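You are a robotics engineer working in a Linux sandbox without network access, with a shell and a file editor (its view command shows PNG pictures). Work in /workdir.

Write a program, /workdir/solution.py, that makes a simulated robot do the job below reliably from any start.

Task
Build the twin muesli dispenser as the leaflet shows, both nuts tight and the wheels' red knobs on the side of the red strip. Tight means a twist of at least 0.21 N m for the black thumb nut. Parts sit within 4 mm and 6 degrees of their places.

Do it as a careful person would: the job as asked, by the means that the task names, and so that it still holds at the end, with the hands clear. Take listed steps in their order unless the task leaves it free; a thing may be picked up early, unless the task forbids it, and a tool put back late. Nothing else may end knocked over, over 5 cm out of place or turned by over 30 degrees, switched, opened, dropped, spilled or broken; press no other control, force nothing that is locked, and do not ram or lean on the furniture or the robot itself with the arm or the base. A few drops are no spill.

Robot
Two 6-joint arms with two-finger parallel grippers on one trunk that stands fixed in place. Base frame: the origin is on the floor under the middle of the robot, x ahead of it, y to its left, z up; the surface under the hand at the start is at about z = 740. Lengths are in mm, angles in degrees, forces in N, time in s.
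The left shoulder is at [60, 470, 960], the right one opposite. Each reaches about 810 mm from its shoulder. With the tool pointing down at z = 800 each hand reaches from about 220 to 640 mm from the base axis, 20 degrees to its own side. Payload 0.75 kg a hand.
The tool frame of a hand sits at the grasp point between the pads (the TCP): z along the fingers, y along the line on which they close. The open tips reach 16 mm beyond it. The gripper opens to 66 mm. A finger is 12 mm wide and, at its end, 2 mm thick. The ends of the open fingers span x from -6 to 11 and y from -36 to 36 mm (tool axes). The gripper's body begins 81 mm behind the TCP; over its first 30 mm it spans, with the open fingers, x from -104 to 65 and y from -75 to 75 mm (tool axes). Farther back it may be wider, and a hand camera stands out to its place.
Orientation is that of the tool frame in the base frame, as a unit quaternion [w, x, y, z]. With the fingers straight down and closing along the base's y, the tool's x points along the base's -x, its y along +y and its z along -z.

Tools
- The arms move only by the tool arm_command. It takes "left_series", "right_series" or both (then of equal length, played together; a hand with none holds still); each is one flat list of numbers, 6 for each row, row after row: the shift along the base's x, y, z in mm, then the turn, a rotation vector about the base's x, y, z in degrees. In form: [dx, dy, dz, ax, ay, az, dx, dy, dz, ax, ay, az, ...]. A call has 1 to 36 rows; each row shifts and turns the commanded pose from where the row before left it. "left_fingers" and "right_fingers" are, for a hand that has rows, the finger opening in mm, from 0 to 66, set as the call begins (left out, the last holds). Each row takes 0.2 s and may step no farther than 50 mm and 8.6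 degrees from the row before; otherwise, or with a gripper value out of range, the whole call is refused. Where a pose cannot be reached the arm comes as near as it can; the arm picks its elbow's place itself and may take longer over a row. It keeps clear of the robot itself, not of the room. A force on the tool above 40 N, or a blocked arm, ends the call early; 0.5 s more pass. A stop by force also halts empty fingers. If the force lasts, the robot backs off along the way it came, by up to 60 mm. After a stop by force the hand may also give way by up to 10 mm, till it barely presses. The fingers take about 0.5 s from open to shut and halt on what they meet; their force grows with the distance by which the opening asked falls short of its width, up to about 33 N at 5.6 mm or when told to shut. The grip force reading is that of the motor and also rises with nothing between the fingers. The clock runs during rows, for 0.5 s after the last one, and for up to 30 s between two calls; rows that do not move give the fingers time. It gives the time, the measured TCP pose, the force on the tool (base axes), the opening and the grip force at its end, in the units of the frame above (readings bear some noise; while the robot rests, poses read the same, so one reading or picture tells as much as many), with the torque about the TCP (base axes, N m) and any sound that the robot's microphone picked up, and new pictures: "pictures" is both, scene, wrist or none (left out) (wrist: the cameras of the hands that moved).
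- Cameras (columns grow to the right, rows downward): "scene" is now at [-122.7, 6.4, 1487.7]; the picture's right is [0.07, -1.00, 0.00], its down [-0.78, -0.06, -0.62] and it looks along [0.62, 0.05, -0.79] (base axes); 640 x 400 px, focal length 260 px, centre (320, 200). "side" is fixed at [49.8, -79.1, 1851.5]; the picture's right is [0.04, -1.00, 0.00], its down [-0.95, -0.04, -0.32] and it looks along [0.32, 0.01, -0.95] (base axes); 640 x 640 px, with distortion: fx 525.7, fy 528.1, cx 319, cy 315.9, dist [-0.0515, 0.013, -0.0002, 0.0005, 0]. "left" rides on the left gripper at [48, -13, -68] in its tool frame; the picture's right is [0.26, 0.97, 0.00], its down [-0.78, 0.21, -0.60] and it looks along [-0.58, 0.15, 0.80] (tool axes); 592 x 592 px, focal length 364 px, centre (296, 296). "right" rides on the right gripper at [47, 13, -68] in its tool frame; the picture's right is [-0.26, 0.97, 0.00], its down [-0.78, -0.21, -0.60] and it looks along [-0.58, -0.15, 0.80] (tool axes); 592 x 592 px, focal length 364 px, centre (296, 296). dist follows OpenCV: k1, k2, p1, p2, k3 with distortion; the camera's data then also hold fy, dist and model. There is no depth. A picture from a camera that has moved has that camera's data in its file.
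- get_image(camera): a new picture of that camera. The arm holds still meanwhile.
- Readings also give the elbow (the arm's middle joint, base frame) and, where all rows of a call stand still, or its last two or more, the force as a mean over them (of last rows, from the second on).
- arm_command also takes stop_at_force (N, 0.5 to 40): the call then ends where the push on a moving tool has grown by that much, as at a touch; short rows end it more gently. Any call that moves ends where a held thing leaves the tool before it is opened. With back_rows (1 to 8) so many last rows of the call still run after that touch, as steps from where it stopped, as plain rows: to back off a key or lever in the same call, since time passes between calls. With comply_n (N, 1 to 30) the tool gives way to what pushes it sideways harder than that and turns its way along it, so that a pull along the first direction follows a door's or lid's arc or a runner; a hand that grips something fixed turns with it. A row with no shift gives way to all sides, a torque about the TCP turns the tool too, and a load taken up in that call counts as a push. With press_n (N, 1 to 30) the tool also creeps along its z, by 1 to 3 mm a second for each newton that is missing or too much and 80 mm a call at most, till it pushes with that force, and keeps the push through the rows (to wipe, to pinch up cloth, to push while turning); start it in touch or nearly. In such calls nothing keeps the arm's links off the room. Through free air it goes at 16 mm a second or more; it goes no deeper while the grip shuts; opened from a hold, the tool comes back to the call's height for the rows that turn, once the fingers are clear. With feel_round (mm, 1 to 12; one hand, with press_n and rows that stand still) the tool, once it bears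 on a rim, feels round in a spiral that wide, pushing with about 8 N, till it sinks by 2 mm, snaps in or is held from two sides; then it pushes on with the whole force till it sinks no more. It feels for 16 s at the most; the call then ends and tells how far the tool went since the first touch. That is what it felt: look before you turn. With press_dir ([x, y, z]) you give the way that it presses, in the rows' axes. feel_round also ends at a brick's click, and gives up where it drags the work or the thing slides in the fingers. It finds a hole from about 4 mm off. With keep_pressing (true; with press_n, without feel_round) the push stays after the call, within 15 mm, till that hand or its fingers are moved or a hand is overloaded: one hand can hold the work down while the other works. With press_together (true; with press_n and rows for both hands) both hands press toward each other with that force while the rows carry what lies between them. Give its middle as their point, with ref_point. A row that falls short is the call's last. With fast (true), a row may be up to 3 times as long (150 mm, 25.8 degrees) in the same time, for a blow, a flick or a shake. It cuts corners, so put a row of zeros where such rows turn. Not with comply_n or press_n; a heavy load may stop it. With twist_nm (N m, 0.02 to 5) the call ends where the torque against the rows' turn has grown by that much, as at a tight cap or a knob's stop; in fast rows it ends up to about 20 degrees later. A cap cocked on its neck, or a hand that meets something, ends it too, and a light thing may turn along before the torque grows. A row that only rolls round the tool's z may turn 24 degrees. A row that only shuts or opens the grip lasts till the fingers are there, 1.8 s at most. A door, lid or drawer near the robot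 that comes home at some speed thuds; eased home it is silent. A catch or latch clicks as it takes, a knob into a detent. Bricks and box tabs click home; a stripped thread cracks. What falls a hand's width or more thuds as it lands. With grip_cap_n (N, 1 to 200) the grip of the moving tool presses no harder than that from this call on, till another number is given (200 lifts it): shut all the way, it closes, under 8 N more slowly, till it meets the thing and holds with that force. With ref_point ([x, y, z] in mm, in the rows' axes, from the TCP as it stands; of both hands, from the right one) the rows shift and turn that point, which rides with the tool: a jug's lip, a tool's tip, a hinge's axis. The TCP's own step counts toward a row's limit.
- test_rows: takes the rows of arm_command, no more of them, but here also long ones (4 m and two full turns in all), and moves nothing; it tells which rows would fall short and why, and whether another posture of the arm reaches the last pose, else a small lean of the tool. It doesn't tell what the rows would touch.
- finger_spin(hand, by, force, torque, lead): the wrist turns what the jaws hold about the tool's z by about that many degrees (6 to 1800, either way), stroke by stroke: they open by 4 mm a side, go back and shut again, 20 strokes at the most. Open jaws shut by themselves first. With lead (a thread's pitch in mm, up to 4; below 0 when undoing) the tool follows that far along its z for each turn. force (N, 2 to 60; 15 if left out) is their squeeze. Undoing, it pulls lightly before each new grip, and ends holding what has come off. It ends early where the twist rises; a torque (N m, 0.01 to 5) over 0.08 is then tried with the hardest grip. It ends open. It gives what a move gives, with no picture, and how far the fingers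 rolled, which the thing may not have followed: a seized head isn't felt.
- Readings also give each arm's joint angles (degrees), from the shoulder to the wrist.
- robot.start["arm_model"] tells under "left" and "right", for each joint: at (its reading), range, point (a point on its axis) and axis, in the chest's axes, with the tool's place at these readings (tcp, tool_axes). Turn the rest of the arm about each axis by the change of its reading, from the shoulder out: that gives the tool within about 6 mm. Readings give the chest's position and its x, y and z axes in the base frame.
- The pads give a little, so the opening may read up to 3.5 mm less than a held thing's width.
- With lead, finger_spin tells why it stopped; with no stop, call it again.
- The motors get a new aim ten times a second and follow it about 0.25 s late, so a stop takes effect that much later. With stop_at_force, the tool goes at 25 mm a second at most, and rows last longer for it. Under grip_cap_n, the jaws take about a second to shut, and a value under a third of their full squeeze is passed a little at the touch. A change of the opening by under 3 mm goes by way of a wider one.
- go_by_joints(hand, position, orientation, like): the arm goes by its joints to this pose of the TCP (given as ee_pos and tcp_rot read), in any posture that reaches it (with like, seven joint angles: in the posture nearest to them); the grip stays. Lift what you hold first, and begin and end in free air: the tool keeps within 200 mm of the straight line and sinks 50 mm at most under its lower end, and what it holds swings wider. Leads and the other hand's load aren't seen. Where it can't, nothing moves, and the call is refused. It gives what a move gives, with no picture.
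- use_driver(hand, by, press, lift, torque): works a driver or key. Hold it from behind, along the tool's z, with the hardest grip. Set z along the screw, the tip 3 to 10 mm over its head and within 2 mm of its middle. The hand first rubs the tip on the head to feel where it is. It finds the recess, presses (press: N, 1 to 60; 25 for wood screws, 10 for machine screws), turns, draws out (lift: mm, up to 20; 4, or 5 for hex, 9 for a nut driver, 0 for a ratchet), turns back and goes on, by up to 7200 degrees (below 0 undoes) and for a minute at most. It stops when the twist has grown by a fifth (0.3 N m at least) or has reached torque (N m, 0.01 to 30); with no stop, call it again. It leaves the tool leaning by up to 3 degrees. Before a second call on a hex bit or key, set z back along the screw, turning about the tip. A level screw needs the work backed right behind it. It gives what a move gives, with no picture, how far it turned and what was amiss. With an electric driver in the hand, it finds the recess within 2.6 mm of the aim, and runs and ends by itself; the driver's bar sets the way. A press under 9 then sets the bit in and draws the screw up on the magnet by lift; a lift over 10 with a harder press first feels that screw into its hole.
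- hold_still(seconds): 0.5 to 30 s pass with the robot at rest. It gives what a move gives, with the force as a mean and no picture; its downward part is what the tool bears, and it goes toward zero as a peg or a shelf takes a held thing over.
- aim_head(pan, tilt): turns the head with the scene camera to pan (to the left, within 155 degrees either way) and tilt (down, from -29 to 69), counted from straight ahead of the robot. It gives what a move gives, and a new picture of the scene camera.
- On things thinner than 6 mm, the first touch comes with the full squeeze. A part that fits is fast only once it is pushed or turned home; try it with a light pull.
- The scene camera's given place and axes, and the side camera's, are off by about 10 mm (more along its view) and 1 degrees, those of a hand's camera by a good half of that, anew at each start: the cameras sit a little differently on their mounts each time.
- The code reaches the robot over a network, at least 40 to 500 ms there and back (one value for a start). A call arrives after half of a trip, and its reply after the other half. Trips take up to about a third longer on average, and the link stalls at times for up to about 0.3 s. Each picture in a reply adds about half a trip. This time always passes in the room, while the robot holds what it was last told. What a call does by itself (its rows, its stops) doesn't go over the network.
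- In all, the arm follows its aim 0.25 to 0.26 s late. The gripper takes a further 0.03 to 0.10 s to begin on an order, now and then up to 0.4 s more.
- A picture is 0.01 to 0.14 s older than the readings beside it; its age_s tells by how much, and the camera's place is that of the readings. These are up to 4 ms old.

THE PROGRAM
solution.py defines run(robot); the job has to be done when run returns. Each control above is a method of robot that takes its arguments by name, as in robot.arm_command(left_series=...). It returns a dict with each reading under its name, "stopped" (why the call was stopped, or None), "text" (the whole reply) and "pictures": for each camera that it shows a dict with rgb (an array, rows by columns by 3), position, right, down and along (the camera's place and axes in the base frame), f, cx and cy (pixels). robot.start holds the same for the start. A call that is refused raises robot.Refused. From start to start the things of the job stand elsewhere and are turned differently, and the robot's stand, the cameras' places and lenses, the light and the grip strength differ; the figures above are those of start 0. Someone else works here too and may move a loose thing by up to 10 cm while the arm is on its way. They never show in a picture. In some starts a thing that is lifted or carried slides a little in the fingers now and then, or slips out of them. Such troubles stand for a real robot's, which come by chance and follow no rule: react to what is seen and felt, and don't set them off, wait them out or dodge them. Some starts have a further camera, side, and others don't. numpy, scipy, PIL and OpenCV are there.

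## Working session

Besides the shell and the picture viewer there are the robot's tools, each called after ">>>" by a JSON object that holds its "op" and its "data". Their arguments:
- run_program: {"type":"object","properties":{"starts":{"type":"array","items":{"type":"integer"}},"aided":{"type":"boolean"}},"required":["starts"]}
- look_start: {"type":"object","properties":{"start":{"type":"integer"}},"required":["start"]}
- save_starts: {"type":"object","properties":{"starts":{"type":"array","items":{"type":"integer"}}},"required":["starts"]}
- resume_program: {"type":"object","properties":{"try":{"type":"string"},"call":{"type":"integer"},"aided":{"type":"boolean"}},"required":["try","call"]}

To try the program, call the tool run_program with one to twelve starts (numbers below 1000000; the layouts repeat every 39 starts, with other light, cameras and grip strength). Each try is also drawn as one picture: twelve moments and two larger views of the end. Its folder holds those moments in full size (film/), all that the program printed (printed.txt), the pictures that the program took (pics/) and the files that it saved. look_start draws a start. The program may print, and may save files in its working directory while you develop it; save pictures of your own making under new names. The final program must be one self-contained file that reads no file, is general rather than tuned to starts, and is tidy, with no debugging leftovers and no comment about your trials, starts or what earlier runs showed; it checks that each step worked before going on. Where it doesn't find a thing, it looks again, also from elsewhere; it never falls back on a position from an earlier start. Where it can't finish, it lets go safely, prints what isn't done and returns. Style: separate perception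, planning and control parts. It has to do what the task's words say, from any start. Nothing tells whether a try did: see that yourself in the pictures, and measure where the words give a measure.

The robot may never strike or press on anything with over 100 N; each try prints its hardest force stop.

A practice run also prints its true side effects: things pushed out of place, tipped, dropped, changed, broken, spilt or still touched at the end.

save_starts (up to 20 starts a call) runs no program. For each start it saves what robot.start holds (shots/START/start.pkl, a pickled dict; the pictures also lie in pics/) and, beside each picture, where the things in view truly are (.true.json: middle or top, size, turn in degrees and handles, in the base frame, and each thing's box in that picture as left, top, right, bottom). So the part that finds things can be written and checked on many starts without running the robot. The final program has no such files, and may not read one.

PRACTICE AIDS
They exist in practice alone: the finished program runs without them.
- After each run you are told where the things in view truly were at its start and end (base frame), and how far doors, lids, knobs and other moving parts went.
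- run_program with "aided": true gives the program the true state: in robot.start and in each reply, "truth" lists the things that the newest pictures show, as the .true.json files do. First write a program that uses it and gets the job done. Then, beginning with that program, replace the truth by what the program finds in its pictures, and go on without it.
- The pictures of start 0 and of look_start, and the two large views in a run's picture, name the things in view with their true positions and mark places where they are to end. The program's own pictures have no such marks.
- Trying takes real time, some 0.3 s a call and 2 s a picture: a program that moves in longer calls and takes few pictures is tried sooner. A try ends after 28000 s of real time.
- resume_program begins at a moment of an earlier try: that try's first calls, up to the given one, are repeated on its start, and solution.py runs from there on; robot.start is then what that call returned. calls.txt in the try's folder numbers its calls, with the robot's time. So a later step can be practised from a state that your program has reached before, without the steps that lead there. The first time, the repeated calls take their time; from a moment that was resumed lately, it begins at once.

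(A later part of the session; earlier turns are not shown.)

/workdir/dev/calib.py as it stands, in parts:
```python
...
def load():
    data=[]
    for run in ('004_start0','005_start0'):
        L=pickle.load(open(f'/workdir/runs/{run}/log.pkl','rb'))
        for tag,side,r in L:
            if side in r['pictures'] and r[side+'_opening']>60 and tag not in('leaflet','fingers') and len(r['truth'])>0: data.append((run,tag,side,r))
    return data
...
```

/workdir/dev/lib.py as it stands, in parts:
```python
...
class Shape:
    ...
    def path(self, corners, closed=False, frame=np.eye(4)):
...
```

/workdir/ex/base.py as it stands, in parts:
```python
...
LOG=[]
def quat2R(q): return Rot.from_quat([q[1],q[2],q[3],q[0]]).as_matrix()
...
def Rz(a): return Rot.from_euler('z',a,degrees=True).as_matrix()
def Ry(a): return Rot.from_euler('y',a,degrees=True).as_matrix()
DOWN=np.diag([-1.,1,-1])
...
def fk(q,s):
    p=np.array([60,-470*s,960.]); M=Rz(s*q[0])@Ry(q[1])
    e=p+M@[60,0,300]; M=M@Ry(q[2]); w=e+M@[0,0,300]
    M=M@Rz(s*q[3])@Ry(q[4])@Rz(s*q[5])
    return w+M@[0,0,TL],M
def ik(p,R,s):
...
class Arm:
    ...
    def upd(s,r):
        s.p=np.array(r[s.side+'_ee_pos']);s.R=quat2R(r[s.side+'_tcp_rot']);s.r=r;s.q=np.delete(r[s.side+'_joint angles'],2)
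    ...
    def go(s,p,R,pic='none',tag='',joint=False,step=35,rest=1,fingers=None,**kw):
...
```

View /workdir/tmp/a.png

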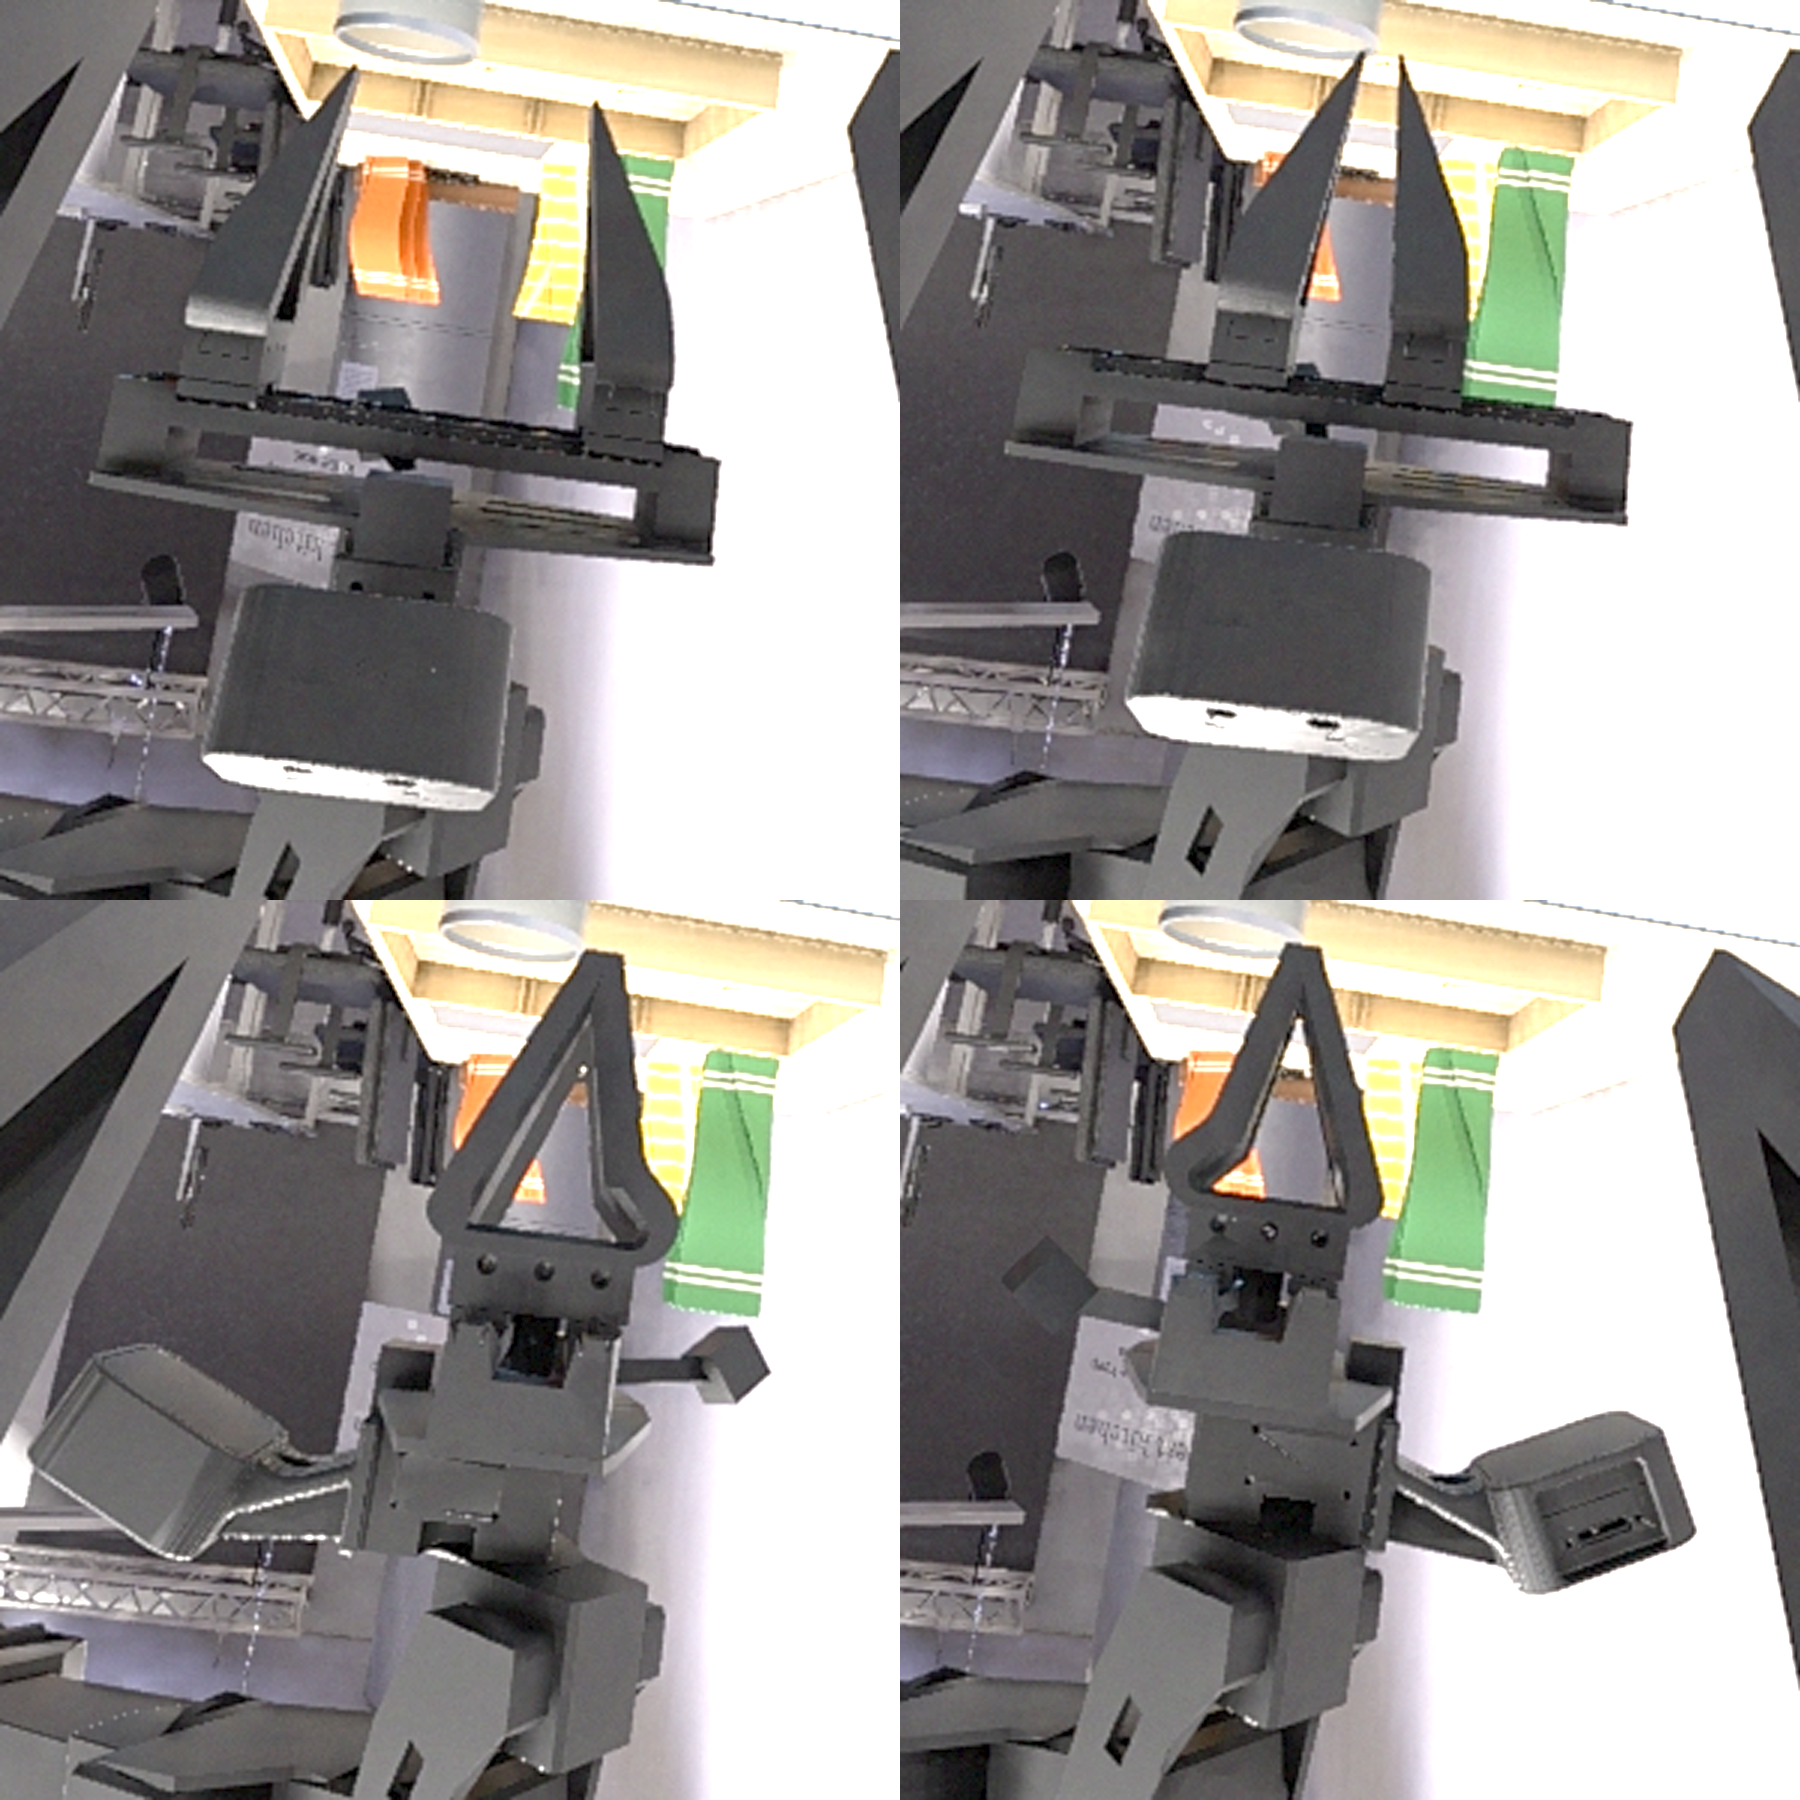

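```bash
cd /workdir && cat ex/e3.py; export OMP_NUM_THREADS=1; cat > tmp/p.py <<'EOF'
import sys;sys.path.insert(0,'ex')
from base import *
L=pickle.load(open('runs/006_start0/log.pkl','rb'))
prev={}
for tag,side,r in L:
    s=1 if side=='right' else -1
    q=ik(np.array(r[side+'_ee_pos']),quat2R(r[side+'_tcp_rot']),s); qr=np.delete(r[side+'_joint angles'],2)
    d=r['qc']-prev.get(side,r['qc']);prev[side]=r['qc']
    if np.abs(d).max()>3: print(tag[:6].ljust(6),side[0],np.round(r['qc']).astype(int),'d',np.round(d,0).astype(int),'e',qr-r['qc'],'ik',np.abs(q-qr).max().round(2) if q is not None else None)
EOF
python tmp/p.py; for r in 004 005; do sed "s/006/$r/" tmp/p.py > tmp/p2.py; python tmp/p2.py 2>&1 | tail -50; done
```

```text
def run(robot):
    R=Arm(robot,'right')
    R.go([400,-300,950],DOWN,tag='park',joint=True)
    q0=ik(np.array([400,-300,950.]),DOWN,1)
    def goq(q,tag,**k):
        p,M=fk(q,1); return R.go(p,M,tag=tag,**k)
    for i in range(3): goq(q0,'rest',rest=5)
    seq=[.3,.6,.9,1.2,1.5,1.8,2.1,2.4,2.7,3,3,3,2.5,2,1.5,1,.5,0,-.3,-.6,-.9,-1.2,-1.2,-1.2,0,2,2,2,5,5,5,0,0,0]
    for d in seq: goq(q0+d*np.array([1,1,1,1,1,1]),'all',rest=0)
    for d in seq: goq(q0+d*np.array([0,1,-1,0,1,0]),'s2',rest=1)
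    for k in range(3):
        r=robot.hold_still(seconds=5);R.upd(r);print('hold',R.q-q0)
    R.go([560,-200,900],DOWN,tag='far',joint=True)
    q0=ik(np.array([560,-200,900.]),DOWN,1)
    for d in seq[:24]: goq(q0+d*np.array([1,-1,1,1,1,1]),'far',rest=0)
    for z in (950,900,950,900): R.go([500,-200,z],DOWN,tag='z',step=10,rest=0); R.go([500,-200,z],DOWN,tag='z',rest=0); R.go([500,-200,z],DOWN,tag='z',rest=5)
    pickle.dump(LOG,open('log.pkl','wb'))
all    r [ 32  12 107   5  75  32] d [3 3 3 3 3 3] e [ 0.13 -1.25  0.32 -0.3  -0.36  0.13] ik 0.18
all    r [ 27   7 102   0  70  27] d [-5 -5 -5 -5 -5 -5] e [ 0.23  0.65  0.72 -0.    0.34  0.33] ik 0.17
s2     r [27 12 97  0 75 27] d [ 0  3 -3  0  3  0] e [ 0.13 -0.75  1.02 -0.1  -0.36  0.03] ik 0.14
s2     r [ 27   7 102   0  70  27] d [ 0 -5  5  0 -5  0] e [ 0.13  0.75 -0.28 -0.1   0.64 -0.07] ik 0.1
far    r [28 50 41  0 89 28] d [  2  43 -61   0  18   2] e [-0.27 -0.68  1.59 -0.1  -0.61 -0.47] ik 0.11
z      r [32 34 61  0 85 32] d [  4 -17  21   1  -2   4] e [-0.03  1.34  0.15 -0.3  -0.5   0.07] ik 0.13
z      r [32 36 67  0 77 32] d [ 0  2  6  0 -8  0] e [ 0.07 -0.5   0.2  -0.3   0.    0.27] ik 0.14
z      r [32 34 61  0 85 32] d [ 0 -2 -6  0  8  0] e [ 0.07  1.14  1.25 -0.3  -0.6   0.27] ik 0.2
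z      r [32 36 67  0 77 32] d [ 0  2  6  0 -8  0] e [ 0.07 -0.3   0.1  -0.3  -0.1   0.27] ik 0.28
Traceback (most recent call last):
  File "/workdir/tmp/p2.py", line 8, in <module>
    d=r['qc']-prev.get(side,r['qc']);prev[side]=r['qc']
      ~^^^^^^
KeyError: 'qc'
       r [27  5 96  0 80 27] d [ -9 -27  27  12  44   9] e [-0.17  0.87 -0.37  0.1  -0.1  -0.57] ik 0.14
over   r [34 12 98  0 39  0] d [  8   8   3   0 -41 -27] e [-0.05 -0.24 -0.17  0.6   0.41 -0.4 ] ik 0.12
chambe r [ 34  25 107   0  18   0] d [  0  12   9   0 -21   0] e [-0.05 -0.34  0.    1.9   0.24 -2.  ] ik 0.11
over   r [34 12 98  0 39  0] d [  0 -12  -9   0  21   0] e [-0.05  1.46  0.53  1.1  -0.19 -1.1 ] ik 0.11
over   r [ 20  16  92 -17  52  41] d [-14   3  -7 -17  13  41] e [ 0.11 -0.2   0.93 -0.1  -0.51 -0.07] ik 0.11
nut    r [ 20  32 102 -30  27  57] d [  0  17  10 -13 -25  16] e [ 0.21 -0.83  1.   -1.28 -0.31  1.35] ik 0.21
over   r [ 20  16  92 -17  52  41] d [  0 -17 -10  13  25 -16] e [ 0.21  0.9   1.33 -0.2  -0.61 -0.17] ik 0.1
over   r [ 16  -8 123   0  40   0] d [ -4 -24  31  17 -12 -41] e [ 0.07  0.54 -0.08  0.6   0.23 -0.5 ] ik 0.27
lid    r [ 16  14 134   0   7   0] d [  0  22  11   0 -34   0] e [ 0.07 -0.74  0.55  4.6  -0.11 -4.8 ] ik 0.46
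over   r [ 16  -8 123   0  40   0] d [  0 -22 -11   0  34   0] e [-0.13  0.44  0.72  0.9   0.03 -0.9 ] ik 0.15
base   r [ 39  17  99   4  55 -23] d [ 23  25 -24   4  14 -23] e [-0.16 -0.03  0.3   0.49  0.19 -0.19] ik 0.13
base   r [ 47  36  67   0  77 -43] d [  8  19 -32  -4  22 -19] e [-0.37  0.06  0.52  1.2   0.22 -0.67] ik 0.12
base   r [50 41 64  0 75 50] d [ 3  5 -3  0 -2 93] e [-0.03 -0.75  1.74 -0.3  -0.59 -0.23] ik 0.3
base   r [50 38 52  0 90 50] d [  0  -3 -12   0  15   0] e [-0.03  0.81  2.18 -0.3  -1.19 -0.23] ik 0.11
yoke   r [ 59  20 104   0  55  59] d [  9 -18  52   0 -35   9] e [-0.14  0.71  0.09 -0.5   0.29  0.16] ik 0.07
yoke   r [ 60  23 100   0  57 -30] d [  1   3  -4   0   2 -89] e [-0.72 -0.58  1.09  0.7  -0.11 -0.92] ik 0.08
yoke   r [63 34 92  0 54 33] d [ 2 11 -8  0 -3 62] e [-0.28 -0.77  1.45 -0.1  -0.48 -0.08] ik 0.12
yoke   r [63 22 79  0 79 33] d [  0 -12 -12   0  25   0] e [-0.18  0.82  1.39  0.   -0.71 -0.08] ik 0.09
park   r [  5 -22 114   0  88   5] d [-58 -44  35   0   9 -28] e [-0.16  0.63 -0.83  0.3   0.01 -0.36] ik 0.16
finger r [ 13 -55 145 -15  41  20] d [  8 -32  31 -15 -47  15] e [-0.64 -0.07 -0.6   1.44  0.53 -1.73] ik 0.24
park   r [  5 -22 114   0  88   5] d [ -8  32 -31  15  47 -15] e [-0.36 -0.37  0.17  0.4   0.11 -0.66] ik 0.14
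over   l [ 11  -5 121   0  34   0] d [  6  17   7   0 -54  -5] e [-1.25 -0.89 -0.43  2.7   1.42 -2.9 ] ik 0.33
hopper l [ 11  15 131   0   3   0] d [  0  20  10   0 -31   0] e [ -0.85  -1.77   0.26  16.6    1.61 -17.  ] ik 0.35
over   l [ 11  -5 121   0  34   0] d [  0 -20 -10   0  31   0] e [-0.55 -0.09  0.27  2.2   1.22 -2.2 ] ik 0.17
over   l [ 24   2 114 -31  37  53] d [ 12   7  -7 -31   3  53] e [-0.32 -1.15  0.73  1.49  0.01 -1.89] ik 0.28
hopper l [ 24  18 123 -65  20  92] d [  0  16   8 -35 -17  39] e [-0.22 -1.65  0.55  1.88 -0.4  -2.07] ik 0.29
over   l [ 24   2 114 -31  37  53] d [  0 -16  -8  35  17 -39] e [-0.42  0.35  0.53  1.09 -0.29 -1.59] ik 0.33
over   l [ 26   6 108   0  37   0] d [  2   4  -7  31   0 -53] e [-0.93 -0.58  0.33  2.5   0.64 -2.5 ] ik 0.1
wheel  l [ 26  25 117   0   8   0] d [  0  19   9   0 -28   0] e [-0.53 -1.24  0.17  7.3   1.18 -7.4 ] ik 0.18
over   l [ 26   6 108   0  37   0] d [  0 -19  -9   0  28   0] e [-0.63  0.72  0.33  2.2   0.74 -2.2 ] ik 0.12
over   l [  7  25  77  25  72 -80] d [-19  19 -30  25  35 -80] e [-0.46  0.3  -0.86  0.43  2.39  0.3 ] ik 0.11
wheel  l [  7  38  88  32  51 -93] d [  0  13  11   6 -21 -13] e [-0.66  0.1  -1.31 -0.08  2.88  0.03] ik 0.17
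over   l [  7  25  77  25  72 -80] d [  0 -13 -11  -6  21  13] e [-0.56  2.1  -1.26  0.93  2.59 -0.3 ] ik 0.24
over   l [37 28 74  0 48  0] d [ 30   3  -3 -25 -24  80] e [-0.39 -0.1   0.22  2.    0.97 -2.  ] ik 0.12
nut    l [37 42 84  0 23  0] d [  0  14  10   0 -24   0] e [-0.29 -0.54 -0.05  3.2   0.89 -3.4 ] ik 0.21
over   l [37 28 74  0 48  0] d [  0 -14 -10   0  24   0] e [-0.39  1.2   0.42  1.9   0.57 -1.7 ] ik 0.12
over   l [45 44 48  0 53  0] d [  8  16 -26   0   5   0] e [-0.2  -0.27  1.01  1.6  -0.04 -1.2 ] ik 0.16
pillar l [45 51 60  0 34  0] d [  0   7  12   0 -19   0] e [-0.2  -0.54  0.95  2.1  -0.11 -2.1 ] ik 0.12
over   l [45 44 48  0 53  0] d [  0  -7 -12   0  19   0] e [-0.3   1.53  0.91  1.6  -0.04 -1.4 ] ik 0.14
over   l [ 48   3 111   0  36   0] d [  2 -41  63   0 -17   0] e [-0.62  0.84 -0.48  2.1   0.84 -2.1 ] ik 0.15
rod    l [ 48  13 118   0  19   0] d [  0   9   7   0 -17   0] e [-0.52 -0.6  -0.37  3.9   0.98 -4.3 ] ik 0.21
over   l [ 48   3 111   0  36   0] d [ 0 -9 -7  0 17  0] e [-0.62  0.94  0.32  2.4   0.34 -2.6 ] ik 0.06
over   l [ 13 -17 133  32  51 -74] d [-35 -20  22  32  15 -74] e [-0.87  0.57 -1.27  0.11  2.72 -0.29] ik 0.18
chambe l [  13    3  144   61   28 -110] d [  0  20  11  29 -23 -36] e [-0.67 -1.27 -0.98 -3.65  3.1   3.23] ik 0.1
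over   l [ 13 -17 133  32  51 -74] d [  0 -20 -11 -29  23  36] e [-0.87  0.77 -0.87  0.61  2.82 -0.29] ik 0.13
       l [46 25 86  0 69  6] d [ 33  42 -47 -32  18  80] e [-0.48 -0.67  0.5   1.4   0.37 -1.18] ik 0.27
       l [46 37 93  0 51  6] d [  0  12   6   0 -18   0] e [-0.48 -1.01  0.24  1.5   0.58 -1.38] ik 0.2
down   l [46 40 93  0 48  6] d [ 0  3  0  0 -3  0] e [-0.38 -1.41  0.7   1.6   0.41 -1.48] ik 0.16
push   l [49 44 84  0 52  9] d [ 3  4 -9  0  5  3] e [-3.44 -4.26  6.59  0.9  -1.13 -4.14] ik 0.09
up     l [47 30 88  0 62  7] d [ -2 -14   4   0  10  -2] e [-3.44 -3.54  5.46  0.8  -0.22 -3.14] ik 0.19
```

```bash
cd /workdir && cat > ex/e5.py <<'EOF'
def quat(R_):
    x=Rot.from_matrix(R_).as_quat(); return [x[3],x[0],x[1],x[2]]
def sync(A):
    r=A.robot.go_by_joints(hand=A.side,position=list(A.p),orientation=quat(A.R),like=A.r[A.side+'_joint angles']); A.cp=A.p.copy();A.cR=A.R.copy();A.upd(r)
def run(robot):
    import time
    t0=time.time()
    LOG.append(('start','',robot.start))
    A={s:Arm(robot,s) for s in('left','right')}
    for a in A.values(): sync(a)
    def park(a): a.go((330,-500*a.s,1080),DOWN,joint=True,tag='park')
    for a in A.values(): park(a)
    r=robot.aim_head(pan=0,tilt=48);LOG.append(('scene','',r))
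    rng=np.random.default_rng(int(abs(robot.start['left_ee_pos'][0])*10))
    for a in A.values():
        s=a.s
        for x,y,z,yaw,tilt in ((350,-450,1000,0,-10),(400,-330,940,-50,10),(400,-250,930,100,0),(380,-150,950,40,10),(300,-50,950,50,0),(430,-100,960,40,30)):
            a.go((x,y*s,z),Rz(yaw*s)@Ry(-tilt)@DOWN,joint=True,tag='look',pic='wrist')
        for k in range(5):
            q=ik(a.cp,a.cR,s)+(-1)**k*np.array([1,-1,1,1,1,1])*rng.uniform(1.5,3.5,6)
            a.go(*fk(q,s),tag='small',rest=0)
        park(a)
    print('real',t0,time.time())
    pickle.dump(LOG,open('log.pkl','wb'))
EOF
cat ex/base.py ex/e5.py > solution.py
```

```text
(no output)
```

>>> {"op": "run_program", "data": {"starts": [0,1,5,10,11,13,14,18,21,24,25,27], "aided": true}}

```text
start 0: the program ran to its end; ended at 67 s after 29 calls; force stops 0; side effects: none; picture: runs/008_start0/film.png
truly, at the start (base frame, mm): dispenser base middle [411.0, -42.0, 801.0], turned -87.0 degrees; wooden yoke middle [271.0, -24.0, 745.0], turned -89.0 degrees; portion cup middle [283.0, 258.0, 761.0], turned -58.0 degrees; black pillar middle [576.0, -55.0, 780.0], turned 95.0 degrees; wheel chamber middle [370.0, 222.0, 777.0], turned -176.0 degrees; paddle wheel middle [560.0, 228.0, 758.0], turned 3.0 degrees; clear hopper middle [583.0, 366.0, 794.0], turned 18.0 degrees; hopper lid middle [302.0, 436.0, 756.0], turned -79.0 degrees; portion cup middle [305.0, -274.0, 761.0], turned -65.0 degrees; black pillar middle [461.0, -259.0, 780.0], turned 14.0 degrees; wheel chamber middle [541.0, -140.0, 777.0], turned -73.0 degrees; paddle wheel middle [333.0, -361.0, 758.0], turned -107.0 degrees; clear hopper middle [362.0, -461.0, 794.0], turned -92.0 degrees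; hopper lid middle [495.0, -345.0, 756.0], turned -170.0 degrees; black thumb nut middle [568.0, 86.0, 748.0], turned 131.0 degrees; black thumb nut middle [591.0, -353.0, 748.0], turned 163.0 degrees
truly, at the end (base frame, mm): dispenser base middle [411.0, -42.0, 801.0], turned -87.0 degrees; wooden yoke middle [271.0, -24.0, 745.0], turned -89.0 degrees; portion cup middle [283.0, 258.0, 761.0], turned -58.0 degrees; black pillar middle [576.0, -55.0, 780.0], turned 95.0 degrees; wheel chamber middle [370.0, 222.0, 777.0], turned -176.0 degrees; paddle wheel middle [560.0, 228.0, 758.0], turned 3.0 degrees; clear hopper middle [583.0, 366.0, 794.0], turned 18.0 degrees; hopper lid middle [302.0, 436.0, 756.0], turned -79.0 degrees; portion cup middle [305.0, -274.0, 761.0], turned -65.0 degrees; black pillar middle [461.0, -259.0, 780.0], turned 14.0 degrees; wheel chamber middle [541.0, -140.0, 777.0], turned -73.0 degrees; paddle wheel middle [333.0, -361.0, 758.0], turned -107.0 degrees; clear hopper middle [362.0, -461.0, 794.0], turned -92.0 degrees; hopper lid middle [495.0, -345.0, 756.0], turned -170.0 degrees; black thumb nut middle [568.0, 86.0, 748.0], turned 131.0 degrees; black thumb nut middle [591.0, -353.0, 748.0], turned 163.0 degrees
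4  1.86 -0.14 -0.29  0.16 -0.06] open 66.0 0.1
small left t 33.5 cmd [446.1 107.1 944.5] err [-4.5  3.8 -9.6] [0.9 1.4 0.3] F [-4.2, 4.6, 0.2] None dq [-0.    0.44  0.83  0.4   0.48 -0.1 ] open 66.0 0.1
small left t 34.9 cmd [412.7  92.3 945.3] err [ -0.3   1.2 -18.3] [ 1.5  1.1 -0.4] F [5.4, -5.4, -2.3] None dq [-0.04  2.04  0.12  0.03 -0.18 -0.55] open 66.0 0.1
park left t 38.7 cmd [ 330.  500. 1080.] err [ 1.6  0.1 -6.4] [0.1 1.  0.2] F [4.5, -0.2, 1.9] None dq [ 0.14  1.05  0.22 -0.2  -0.27  0.24] open 66.0 0.1
look right t 40.4 cmd [ 350. -450. 1000.] err [ 1.4 -1.5 -2.4] [0.  0.2 0.2] F [0.5, -0.1, 2.4] None dq [-0.22  0.52 -0.12 -0.11 -0.08 -0.54] open 66.0 0.1
look right t 43.4 cmd [ 400. -330.  940.] err [-1.7 -1.7 -2.5] [ 0.   0.6 -0. ] F [0.9, -0.4, 2.2] None dq [-0.37  0.2   0.17  0.38  0.1  -0.66] open 66.0 0.0
look right t 49.2 cmd [ 400. -250.  930.] err [-3.3 -3.6 -7. ] [-0.6  0.8 -0.3] F [-4.0, -2.1, 0.7] None dq [-0.11  0.38  0.96 -0.2  -0.24  0.29] open 66.0 0.0
look right t 52.4 cmd [ 380. -150.  950.] err [-3.  -4.  -9.4] [-0.9  0.9 -0. ] F [-4.8, -3.6, -0.9] None dq [-0.11  0.52  1.03 -0.04 -0.19 -0.02] open 66.0 0.0
look right t 54.6 cmd [300. -50. 950.] err [-2.7 -3.2 -9.7] [-0.8  0.4  0.3] F [-3.5, -7.1, -1.0] None dq [ 0.14  0.25  1.46  0.   -0.81 -0.26] open 66.0 0.1
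look right t 57.0 cmd [ 430. -100.  960.] err [ -2.2  -0.4 -21.1] [-1.7  1.4 -0.1] F [5.9, 5.9, -0.8] None dq [ 0.22  2.15  0.33 -0.4  -0.12  0.59] open 66.0 0.1
small right t 58.6 cmd [390.7 -94.9 955.3] err [  0.   -0.2 -17.8] [-1.3  0.7  0.2] F [5.7, 5.1, -1.8] None dq [ 0.12  1.95  0.36 -0.34 -0.76 -0.06] open 66.0 0.1
small right t 59.9 cmd [417.3 -95.2 952.2] err [ -4.6  -4.4 -10.6] [-1.1  1.  -0.1] F [-5.4, -4.5, 0.1] None dq [ 0.02  0.33  1.15  0.02 -0.05  0.15] open 66.0 0.2
small right t 61.0 cmd [384.3 -95.9 956.6] err [ -0.2   0.3 -16.6] [-1.2  0.8  0.3] F [4.3, 5.6, -1.5] None dq [ 0.1   1.87  0.18 -0.07 -0.58 -0.29] open 66.0 0.1
small right t 62.2 cmd [ 418.  -100.2  959. ] err [ -3.4  -3.6 -12.2] [-1.   1.3 -0.3] F [-4.1, -5.0, -0.6] None dq [-0.05  0.7   0.93  0.19  0.06  0.18] open 66.0 0.1
small right t 63.4 cmd [ 388.5 -102.9  955.7] err [  1.3  -0.8 -16.5] [-1.3  0.7  0.1] F [5.4, 5.8, -1.4] None dq [-0.05  1.91  0.14 -0.29 -0.54 -0.15] open 66.0 0.0
park right t 67.2 cmd [ 330. -500. 1080.] err [ 3.5  1.6 -4.8] [0.  0.8 0. ] F [5.2, -0.8, 2.4] None dq [ 0.44  1.25 -0.18 -0.1  -0.17  0.34] open 66.0 0.1
real 1797871389.6974452 1797871469.3569996

start 1: the program ran to its end; ended at 61 s after 29 calls; force stops 0; side effects: none; picture: runs/008_start1/film.png
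truly, at the start (base frame, mm): dispenser base middle [468.0, -55.0, 801.0], turned -90.0 degrees; wooden yoke middle [337.0, 34.0, 745.0], turned -97.0 degrees; portion cup middle [580.0, 47.0, 761.0], turned 100.0 degrees; black pillar middle [595.0, 245.0, 780.0], turned -70.0 degrees; wheel chamber middle [349.0, 428.0, 777.0], turned -84.0 degrees; paddle wheel middle [353.0, 297.0, 758.0], turned 167.0 degrees; clear hopper middle [651.0, 348.0, 794.0], turned 60.0 degrees; hopper lid middle [462.0, 201.0, 756.0], turned -5.0 degrees; portion cup middle [399.0, -265.0, 761.0], turned 88.0 degrees; black pillar middle [603.0, -556.0, 780.0], turned 151.0 degrees; wheel chamber middle [509.0, -271.0, 777.0], turned 132.0 degrees; paddle wheel middle [317.0, -372.0, 758.0], turned -62.0 degrees; clear hopper middle [570.0, -449.0, 794.0], turned 28.0 degrees; hopper lid middle [405.0, -548.0, 756.0], turned -168.0 degrees; black thumb nut middle [558.0, 161.0, 748.0], turned -171.0 degrees; black thumb nut middle [600.0, -93.0, 748.0], turned -57.0 degrees
truly, at the end (base frame, mm): dispenser base middle [468.0, -55.0, 801.0], turned -90.0 degrees; wooden yoke middle [337.0, 34.0, 745.0], turned -97.0 degrees; portion cup middle [580.0, 47.0, 761.0], turned 100.0 degrees; black pillar middle [595.0, 245.0, 780.0], turned -70.0 degrees; wheel chamber middle [349.0, 428.0, 777.0], turned -84.0 degrees; paddle wheel middle [353.0, 297.0, 758.0], turned 167.0 degrees; clear hopper middle [651.0, 348.0, 794.0], turned 60.0 degrees; hopper lid middle [462.0, 201.0, 756.0], turned -5.0 degrees; portion cup middle [399.0, -265.0, 761.0], turned 88.0 degrees; black pillar middle [603.0, -556.0, 780.0], turned 151.0 degrees; wheel chamber middle [509.0, -271.0, 777.0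], turned 132.0 degrees; paddle wheel middle [317.0, -372.0, 758.0], turned -62.0 degrees; clear hopper middle [570.0, -449.0, 794.0], turned 28.0 degrees; hopper lid middle [405.0, -548.0, 756.0], turned -168.0 degrees; black thumb nut middle [558.0, 161.0, 748.0], turned -171.0 degrees; black thumb nut middle [600.0, -93.0, 748.0], turned -57.0 degrees
 None dq [-0.21  1.94  0.3   0.06 -0.48 -0.49] open 65.8 0.2
small left t 30.6 cmd [426.2  95.  955.6] err [ -4.6   3.3 -10.3] [1.1 1.5 0.3] F [-4.1, 3.7, 0.3] None dq [0.11 0.63 0.66 0.08 0.7  0.36] open 65.8 0.0
small left t 31.6 cmd [400.   94.8 960.5] err [  0.7  -1.2 -16.5] [ 1.5  0.7 -0.1] F [5.3, -5.5, -1.8] None dq [ 0.26  2.21 -0.35 -0.66 -0.03  0.38] open 65.8 0.1
park left t 35.1 cmd [ 330.  500. 1080.] err [ 3.7  1.4 -4.9] [0.  0.9 0.2] F [4.9, 0.6, 1.3] None dq [-0.16  1.35 -0.28 -0.1  -0.07 -0.06] open 65.8 0.0
look right t 36.7 cmd [ 350. -450. 1000.] err [-1.9 -1.7  0.3] [-0.   0.2 -0.1] F [0.1, -0.7, 2.1] None dq [-0.32 -0.18  0.08 -0.01  0.32 -0.24] open 65.9 0.1
look right t 39.3 cmd [ 400. -330.  940.] err [-2.4 -0.9 -2.9] [-0.2  0.7 -0.2] F [-0.3, -0.3, 1.9] None dq [-0.07  0.3   0.17  0.18  0.3  -0.06] open 65.9 0.0
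look right t 44.8 cmd [ 400. -250.  930.] err [-2.5 -2.9 -6.2] [-0.5  0.7 -0.2] F [-4.6, -3.6, 0.1] None dq [-0.21  0.48  0.66  0.   -0.24 -0.01] open 65.9 0.0
look right t 47.7 cmd [ 380. -150.  950.] err [-1.8 -3.5 -7.9] [-1.1  0.9  0.1] F [-5.1, -4.7, -0.8] None dq [-0.11  0.72  0.33 -0.04  0.41 -0.32] open 65.9 0.1
look right t 49.5 cmd [300. -50. 950.] err [-1.4 -3.4 -7. ] [-0.9  0.5  0.1] F [-4.4, -6.9, -1.0] None dq [-0.06  0.35  0.86  0.   -0.21 -0.16] open 65.9 0.2
look right t 51.6 cmd [ 430. -100.  960.] err [ -0.7  -1.1 -19.9] [-1.5  1.7 -0.3] F [6.2, 6.7, -1.1] None dq [-0.08  2.15  0.03  0.1   0.08  0.09] open 65.9 0.0
small right t 52.9 cmd [390.8 -89.9 962. ] err [  1.4   0.1 -17.1] [-1.6  0.7  0. ] F [5.1, 5.9, -1.1] None dq [ 0.03  2.15 -0.19 -0.53 -0.16  0.07] open 65.9 0.1
small right t 53.8 cmd [425.1 -93.7 965.8] err [-4.1 -3.7 -9.6] [-1.   1.2 -0.3] F [-3.5, -4.0, -0.5] None dq [0.05 0.4  0.84 0.07 0.46 0.26] open 65.9 0.1
small right t 54.8 cmd [393.2 -84.6 974.9] err [  0.9   0.  -17.5] [-1.7  0.7  0.1] F [5.2, 5.6, -1.3] None dq [ 0.06  2.    0.1  -0.57 -0.33  0.13] open 65.9 0.0
small right t 55.9 cmd [428.7 -88.  973.7] err [ -3.4  -3.4 -10.4] [-0.9  1.2 -0.2] F [-4.0, -3.8, -0.5] None dq [-0.04  0.55  0.72  0.16  0.38  0.13] open 65.9 0.1
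small right t 57.0 cmd [391.  -82.1 978.6] err [  0.5  -0.6 -16.4] [-1.6  1.1  0.1] F [5.4, 5.2, -1.1] None dq [-0.07  1.86 -0.06 -0.08  0.08 -0.23] open 65.9 0.1
park right t 60.6 cmd [ 330. -500. 1080.] err [ 3.5 -1.4 -6.4] [0.1 0.8 0.1] F [5.1, -1.4, 2.4] None dq [-0.16  1.25  0.02  0.   -0.47 -0.36] open 65.9 0.0
real 1797871346.8809774 1797871428.3006127

start 5: the program ran to its end; ended at 59 s after 29 calls; force stops 0; side effects: none; picture: runs/008_start5/film.png
truly, at the start (base frame, mm): dispenser base middle [497.0, 57.0, 801.0], turned -91.0 degrees; wooden yoke middle [336.0, 103.0, 745.0], turned -92.0 degrees; portion cup middle [639.0, 133.0, 761.0], turned 55.0 degrees; black pillar middle [642.0, 279.0, 780.0], turned -85.0 degrees; wheel chamber middle [648.0, 345.0, 777.0], turned 114.0 degrees; paddle wheel middle [341.0, 335.0, 758.0], turned 97.0 degrees; clear hopper middle [575.0, 505.0, 794.0], turned 140.0 degrees; hopper lid middle [402.0, 483.0, 756.0], turned -66.0 degrees; portion cup middle [496.0, -237.0, 761.0], turned -63.0 degrees; black pillar middle [317.0, -209.0, 780.0], turned 1.0 degrees; wheel chamber middle [621.0, -74.0, 777.0], turned 177.0 degrees; paddle wheel middle [591.0, -301.0, 758.0], turned -3.0 degrees; clear hopper middle [718.0, -316.0, 794.0], turned -44.0 degrees; hopper lid middle [543.0, -458.0, 756.0], turned 37.0 degrees; black thumb nut middle [480.0, 318.0, 748.0], turned -37.0 degrees; black thumb nut middle [424.0, -466.0, 748.0], turned -95.0 degrees
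truly, at the end (base frame, mm): dispenser base middle [497.0, 57.0, 801.0], turned -91.0 degrees; wooden yoke middle [336.0, 103.0, 745.0], turned -92.0 degrees; portion cup middle [639.0, 133.0, 761.0], turned 55.0 degrees; black pillar middle [642.0, 279.0, 780.0], turned -85.0 degrees; wheel chamber middle [648.0, 345.0, 777.0], turned 114.0 degrees; paddle wheel middle [341.0, 335.0, 758.0], turned 97.0 degrees; clear hopper middle [575.0, 505.0, 794.0], turned 140.0 degrees; hopper lid middle [402.0, 483.0, 756.0], turned -66.0 degrees; portion cup middle [496.0, -237.0, 761.0], turned -63.0 degrees; black pillar middle [317.0, -209.0, 780.0], turned 1.0 degrees; wheel chamber middle [621.0, -74.0, 777.0], turned 177.0 degrees; paddle wheel middle [591.0, -301.0, 758.0], turned -3.0 degrees; clear hopper middle [718.0, -316.0, 794.0], turned -44.0 degrees; hopper lid middle [543.0, -458.0, 756.0], turned 37.0 degrees; black thumb nut middle [480.0, 318.0, 748.0], turned -37.0 degrees; black thumb nut middle [424.0, -466.0, 748.0], turned -95.0 degrees
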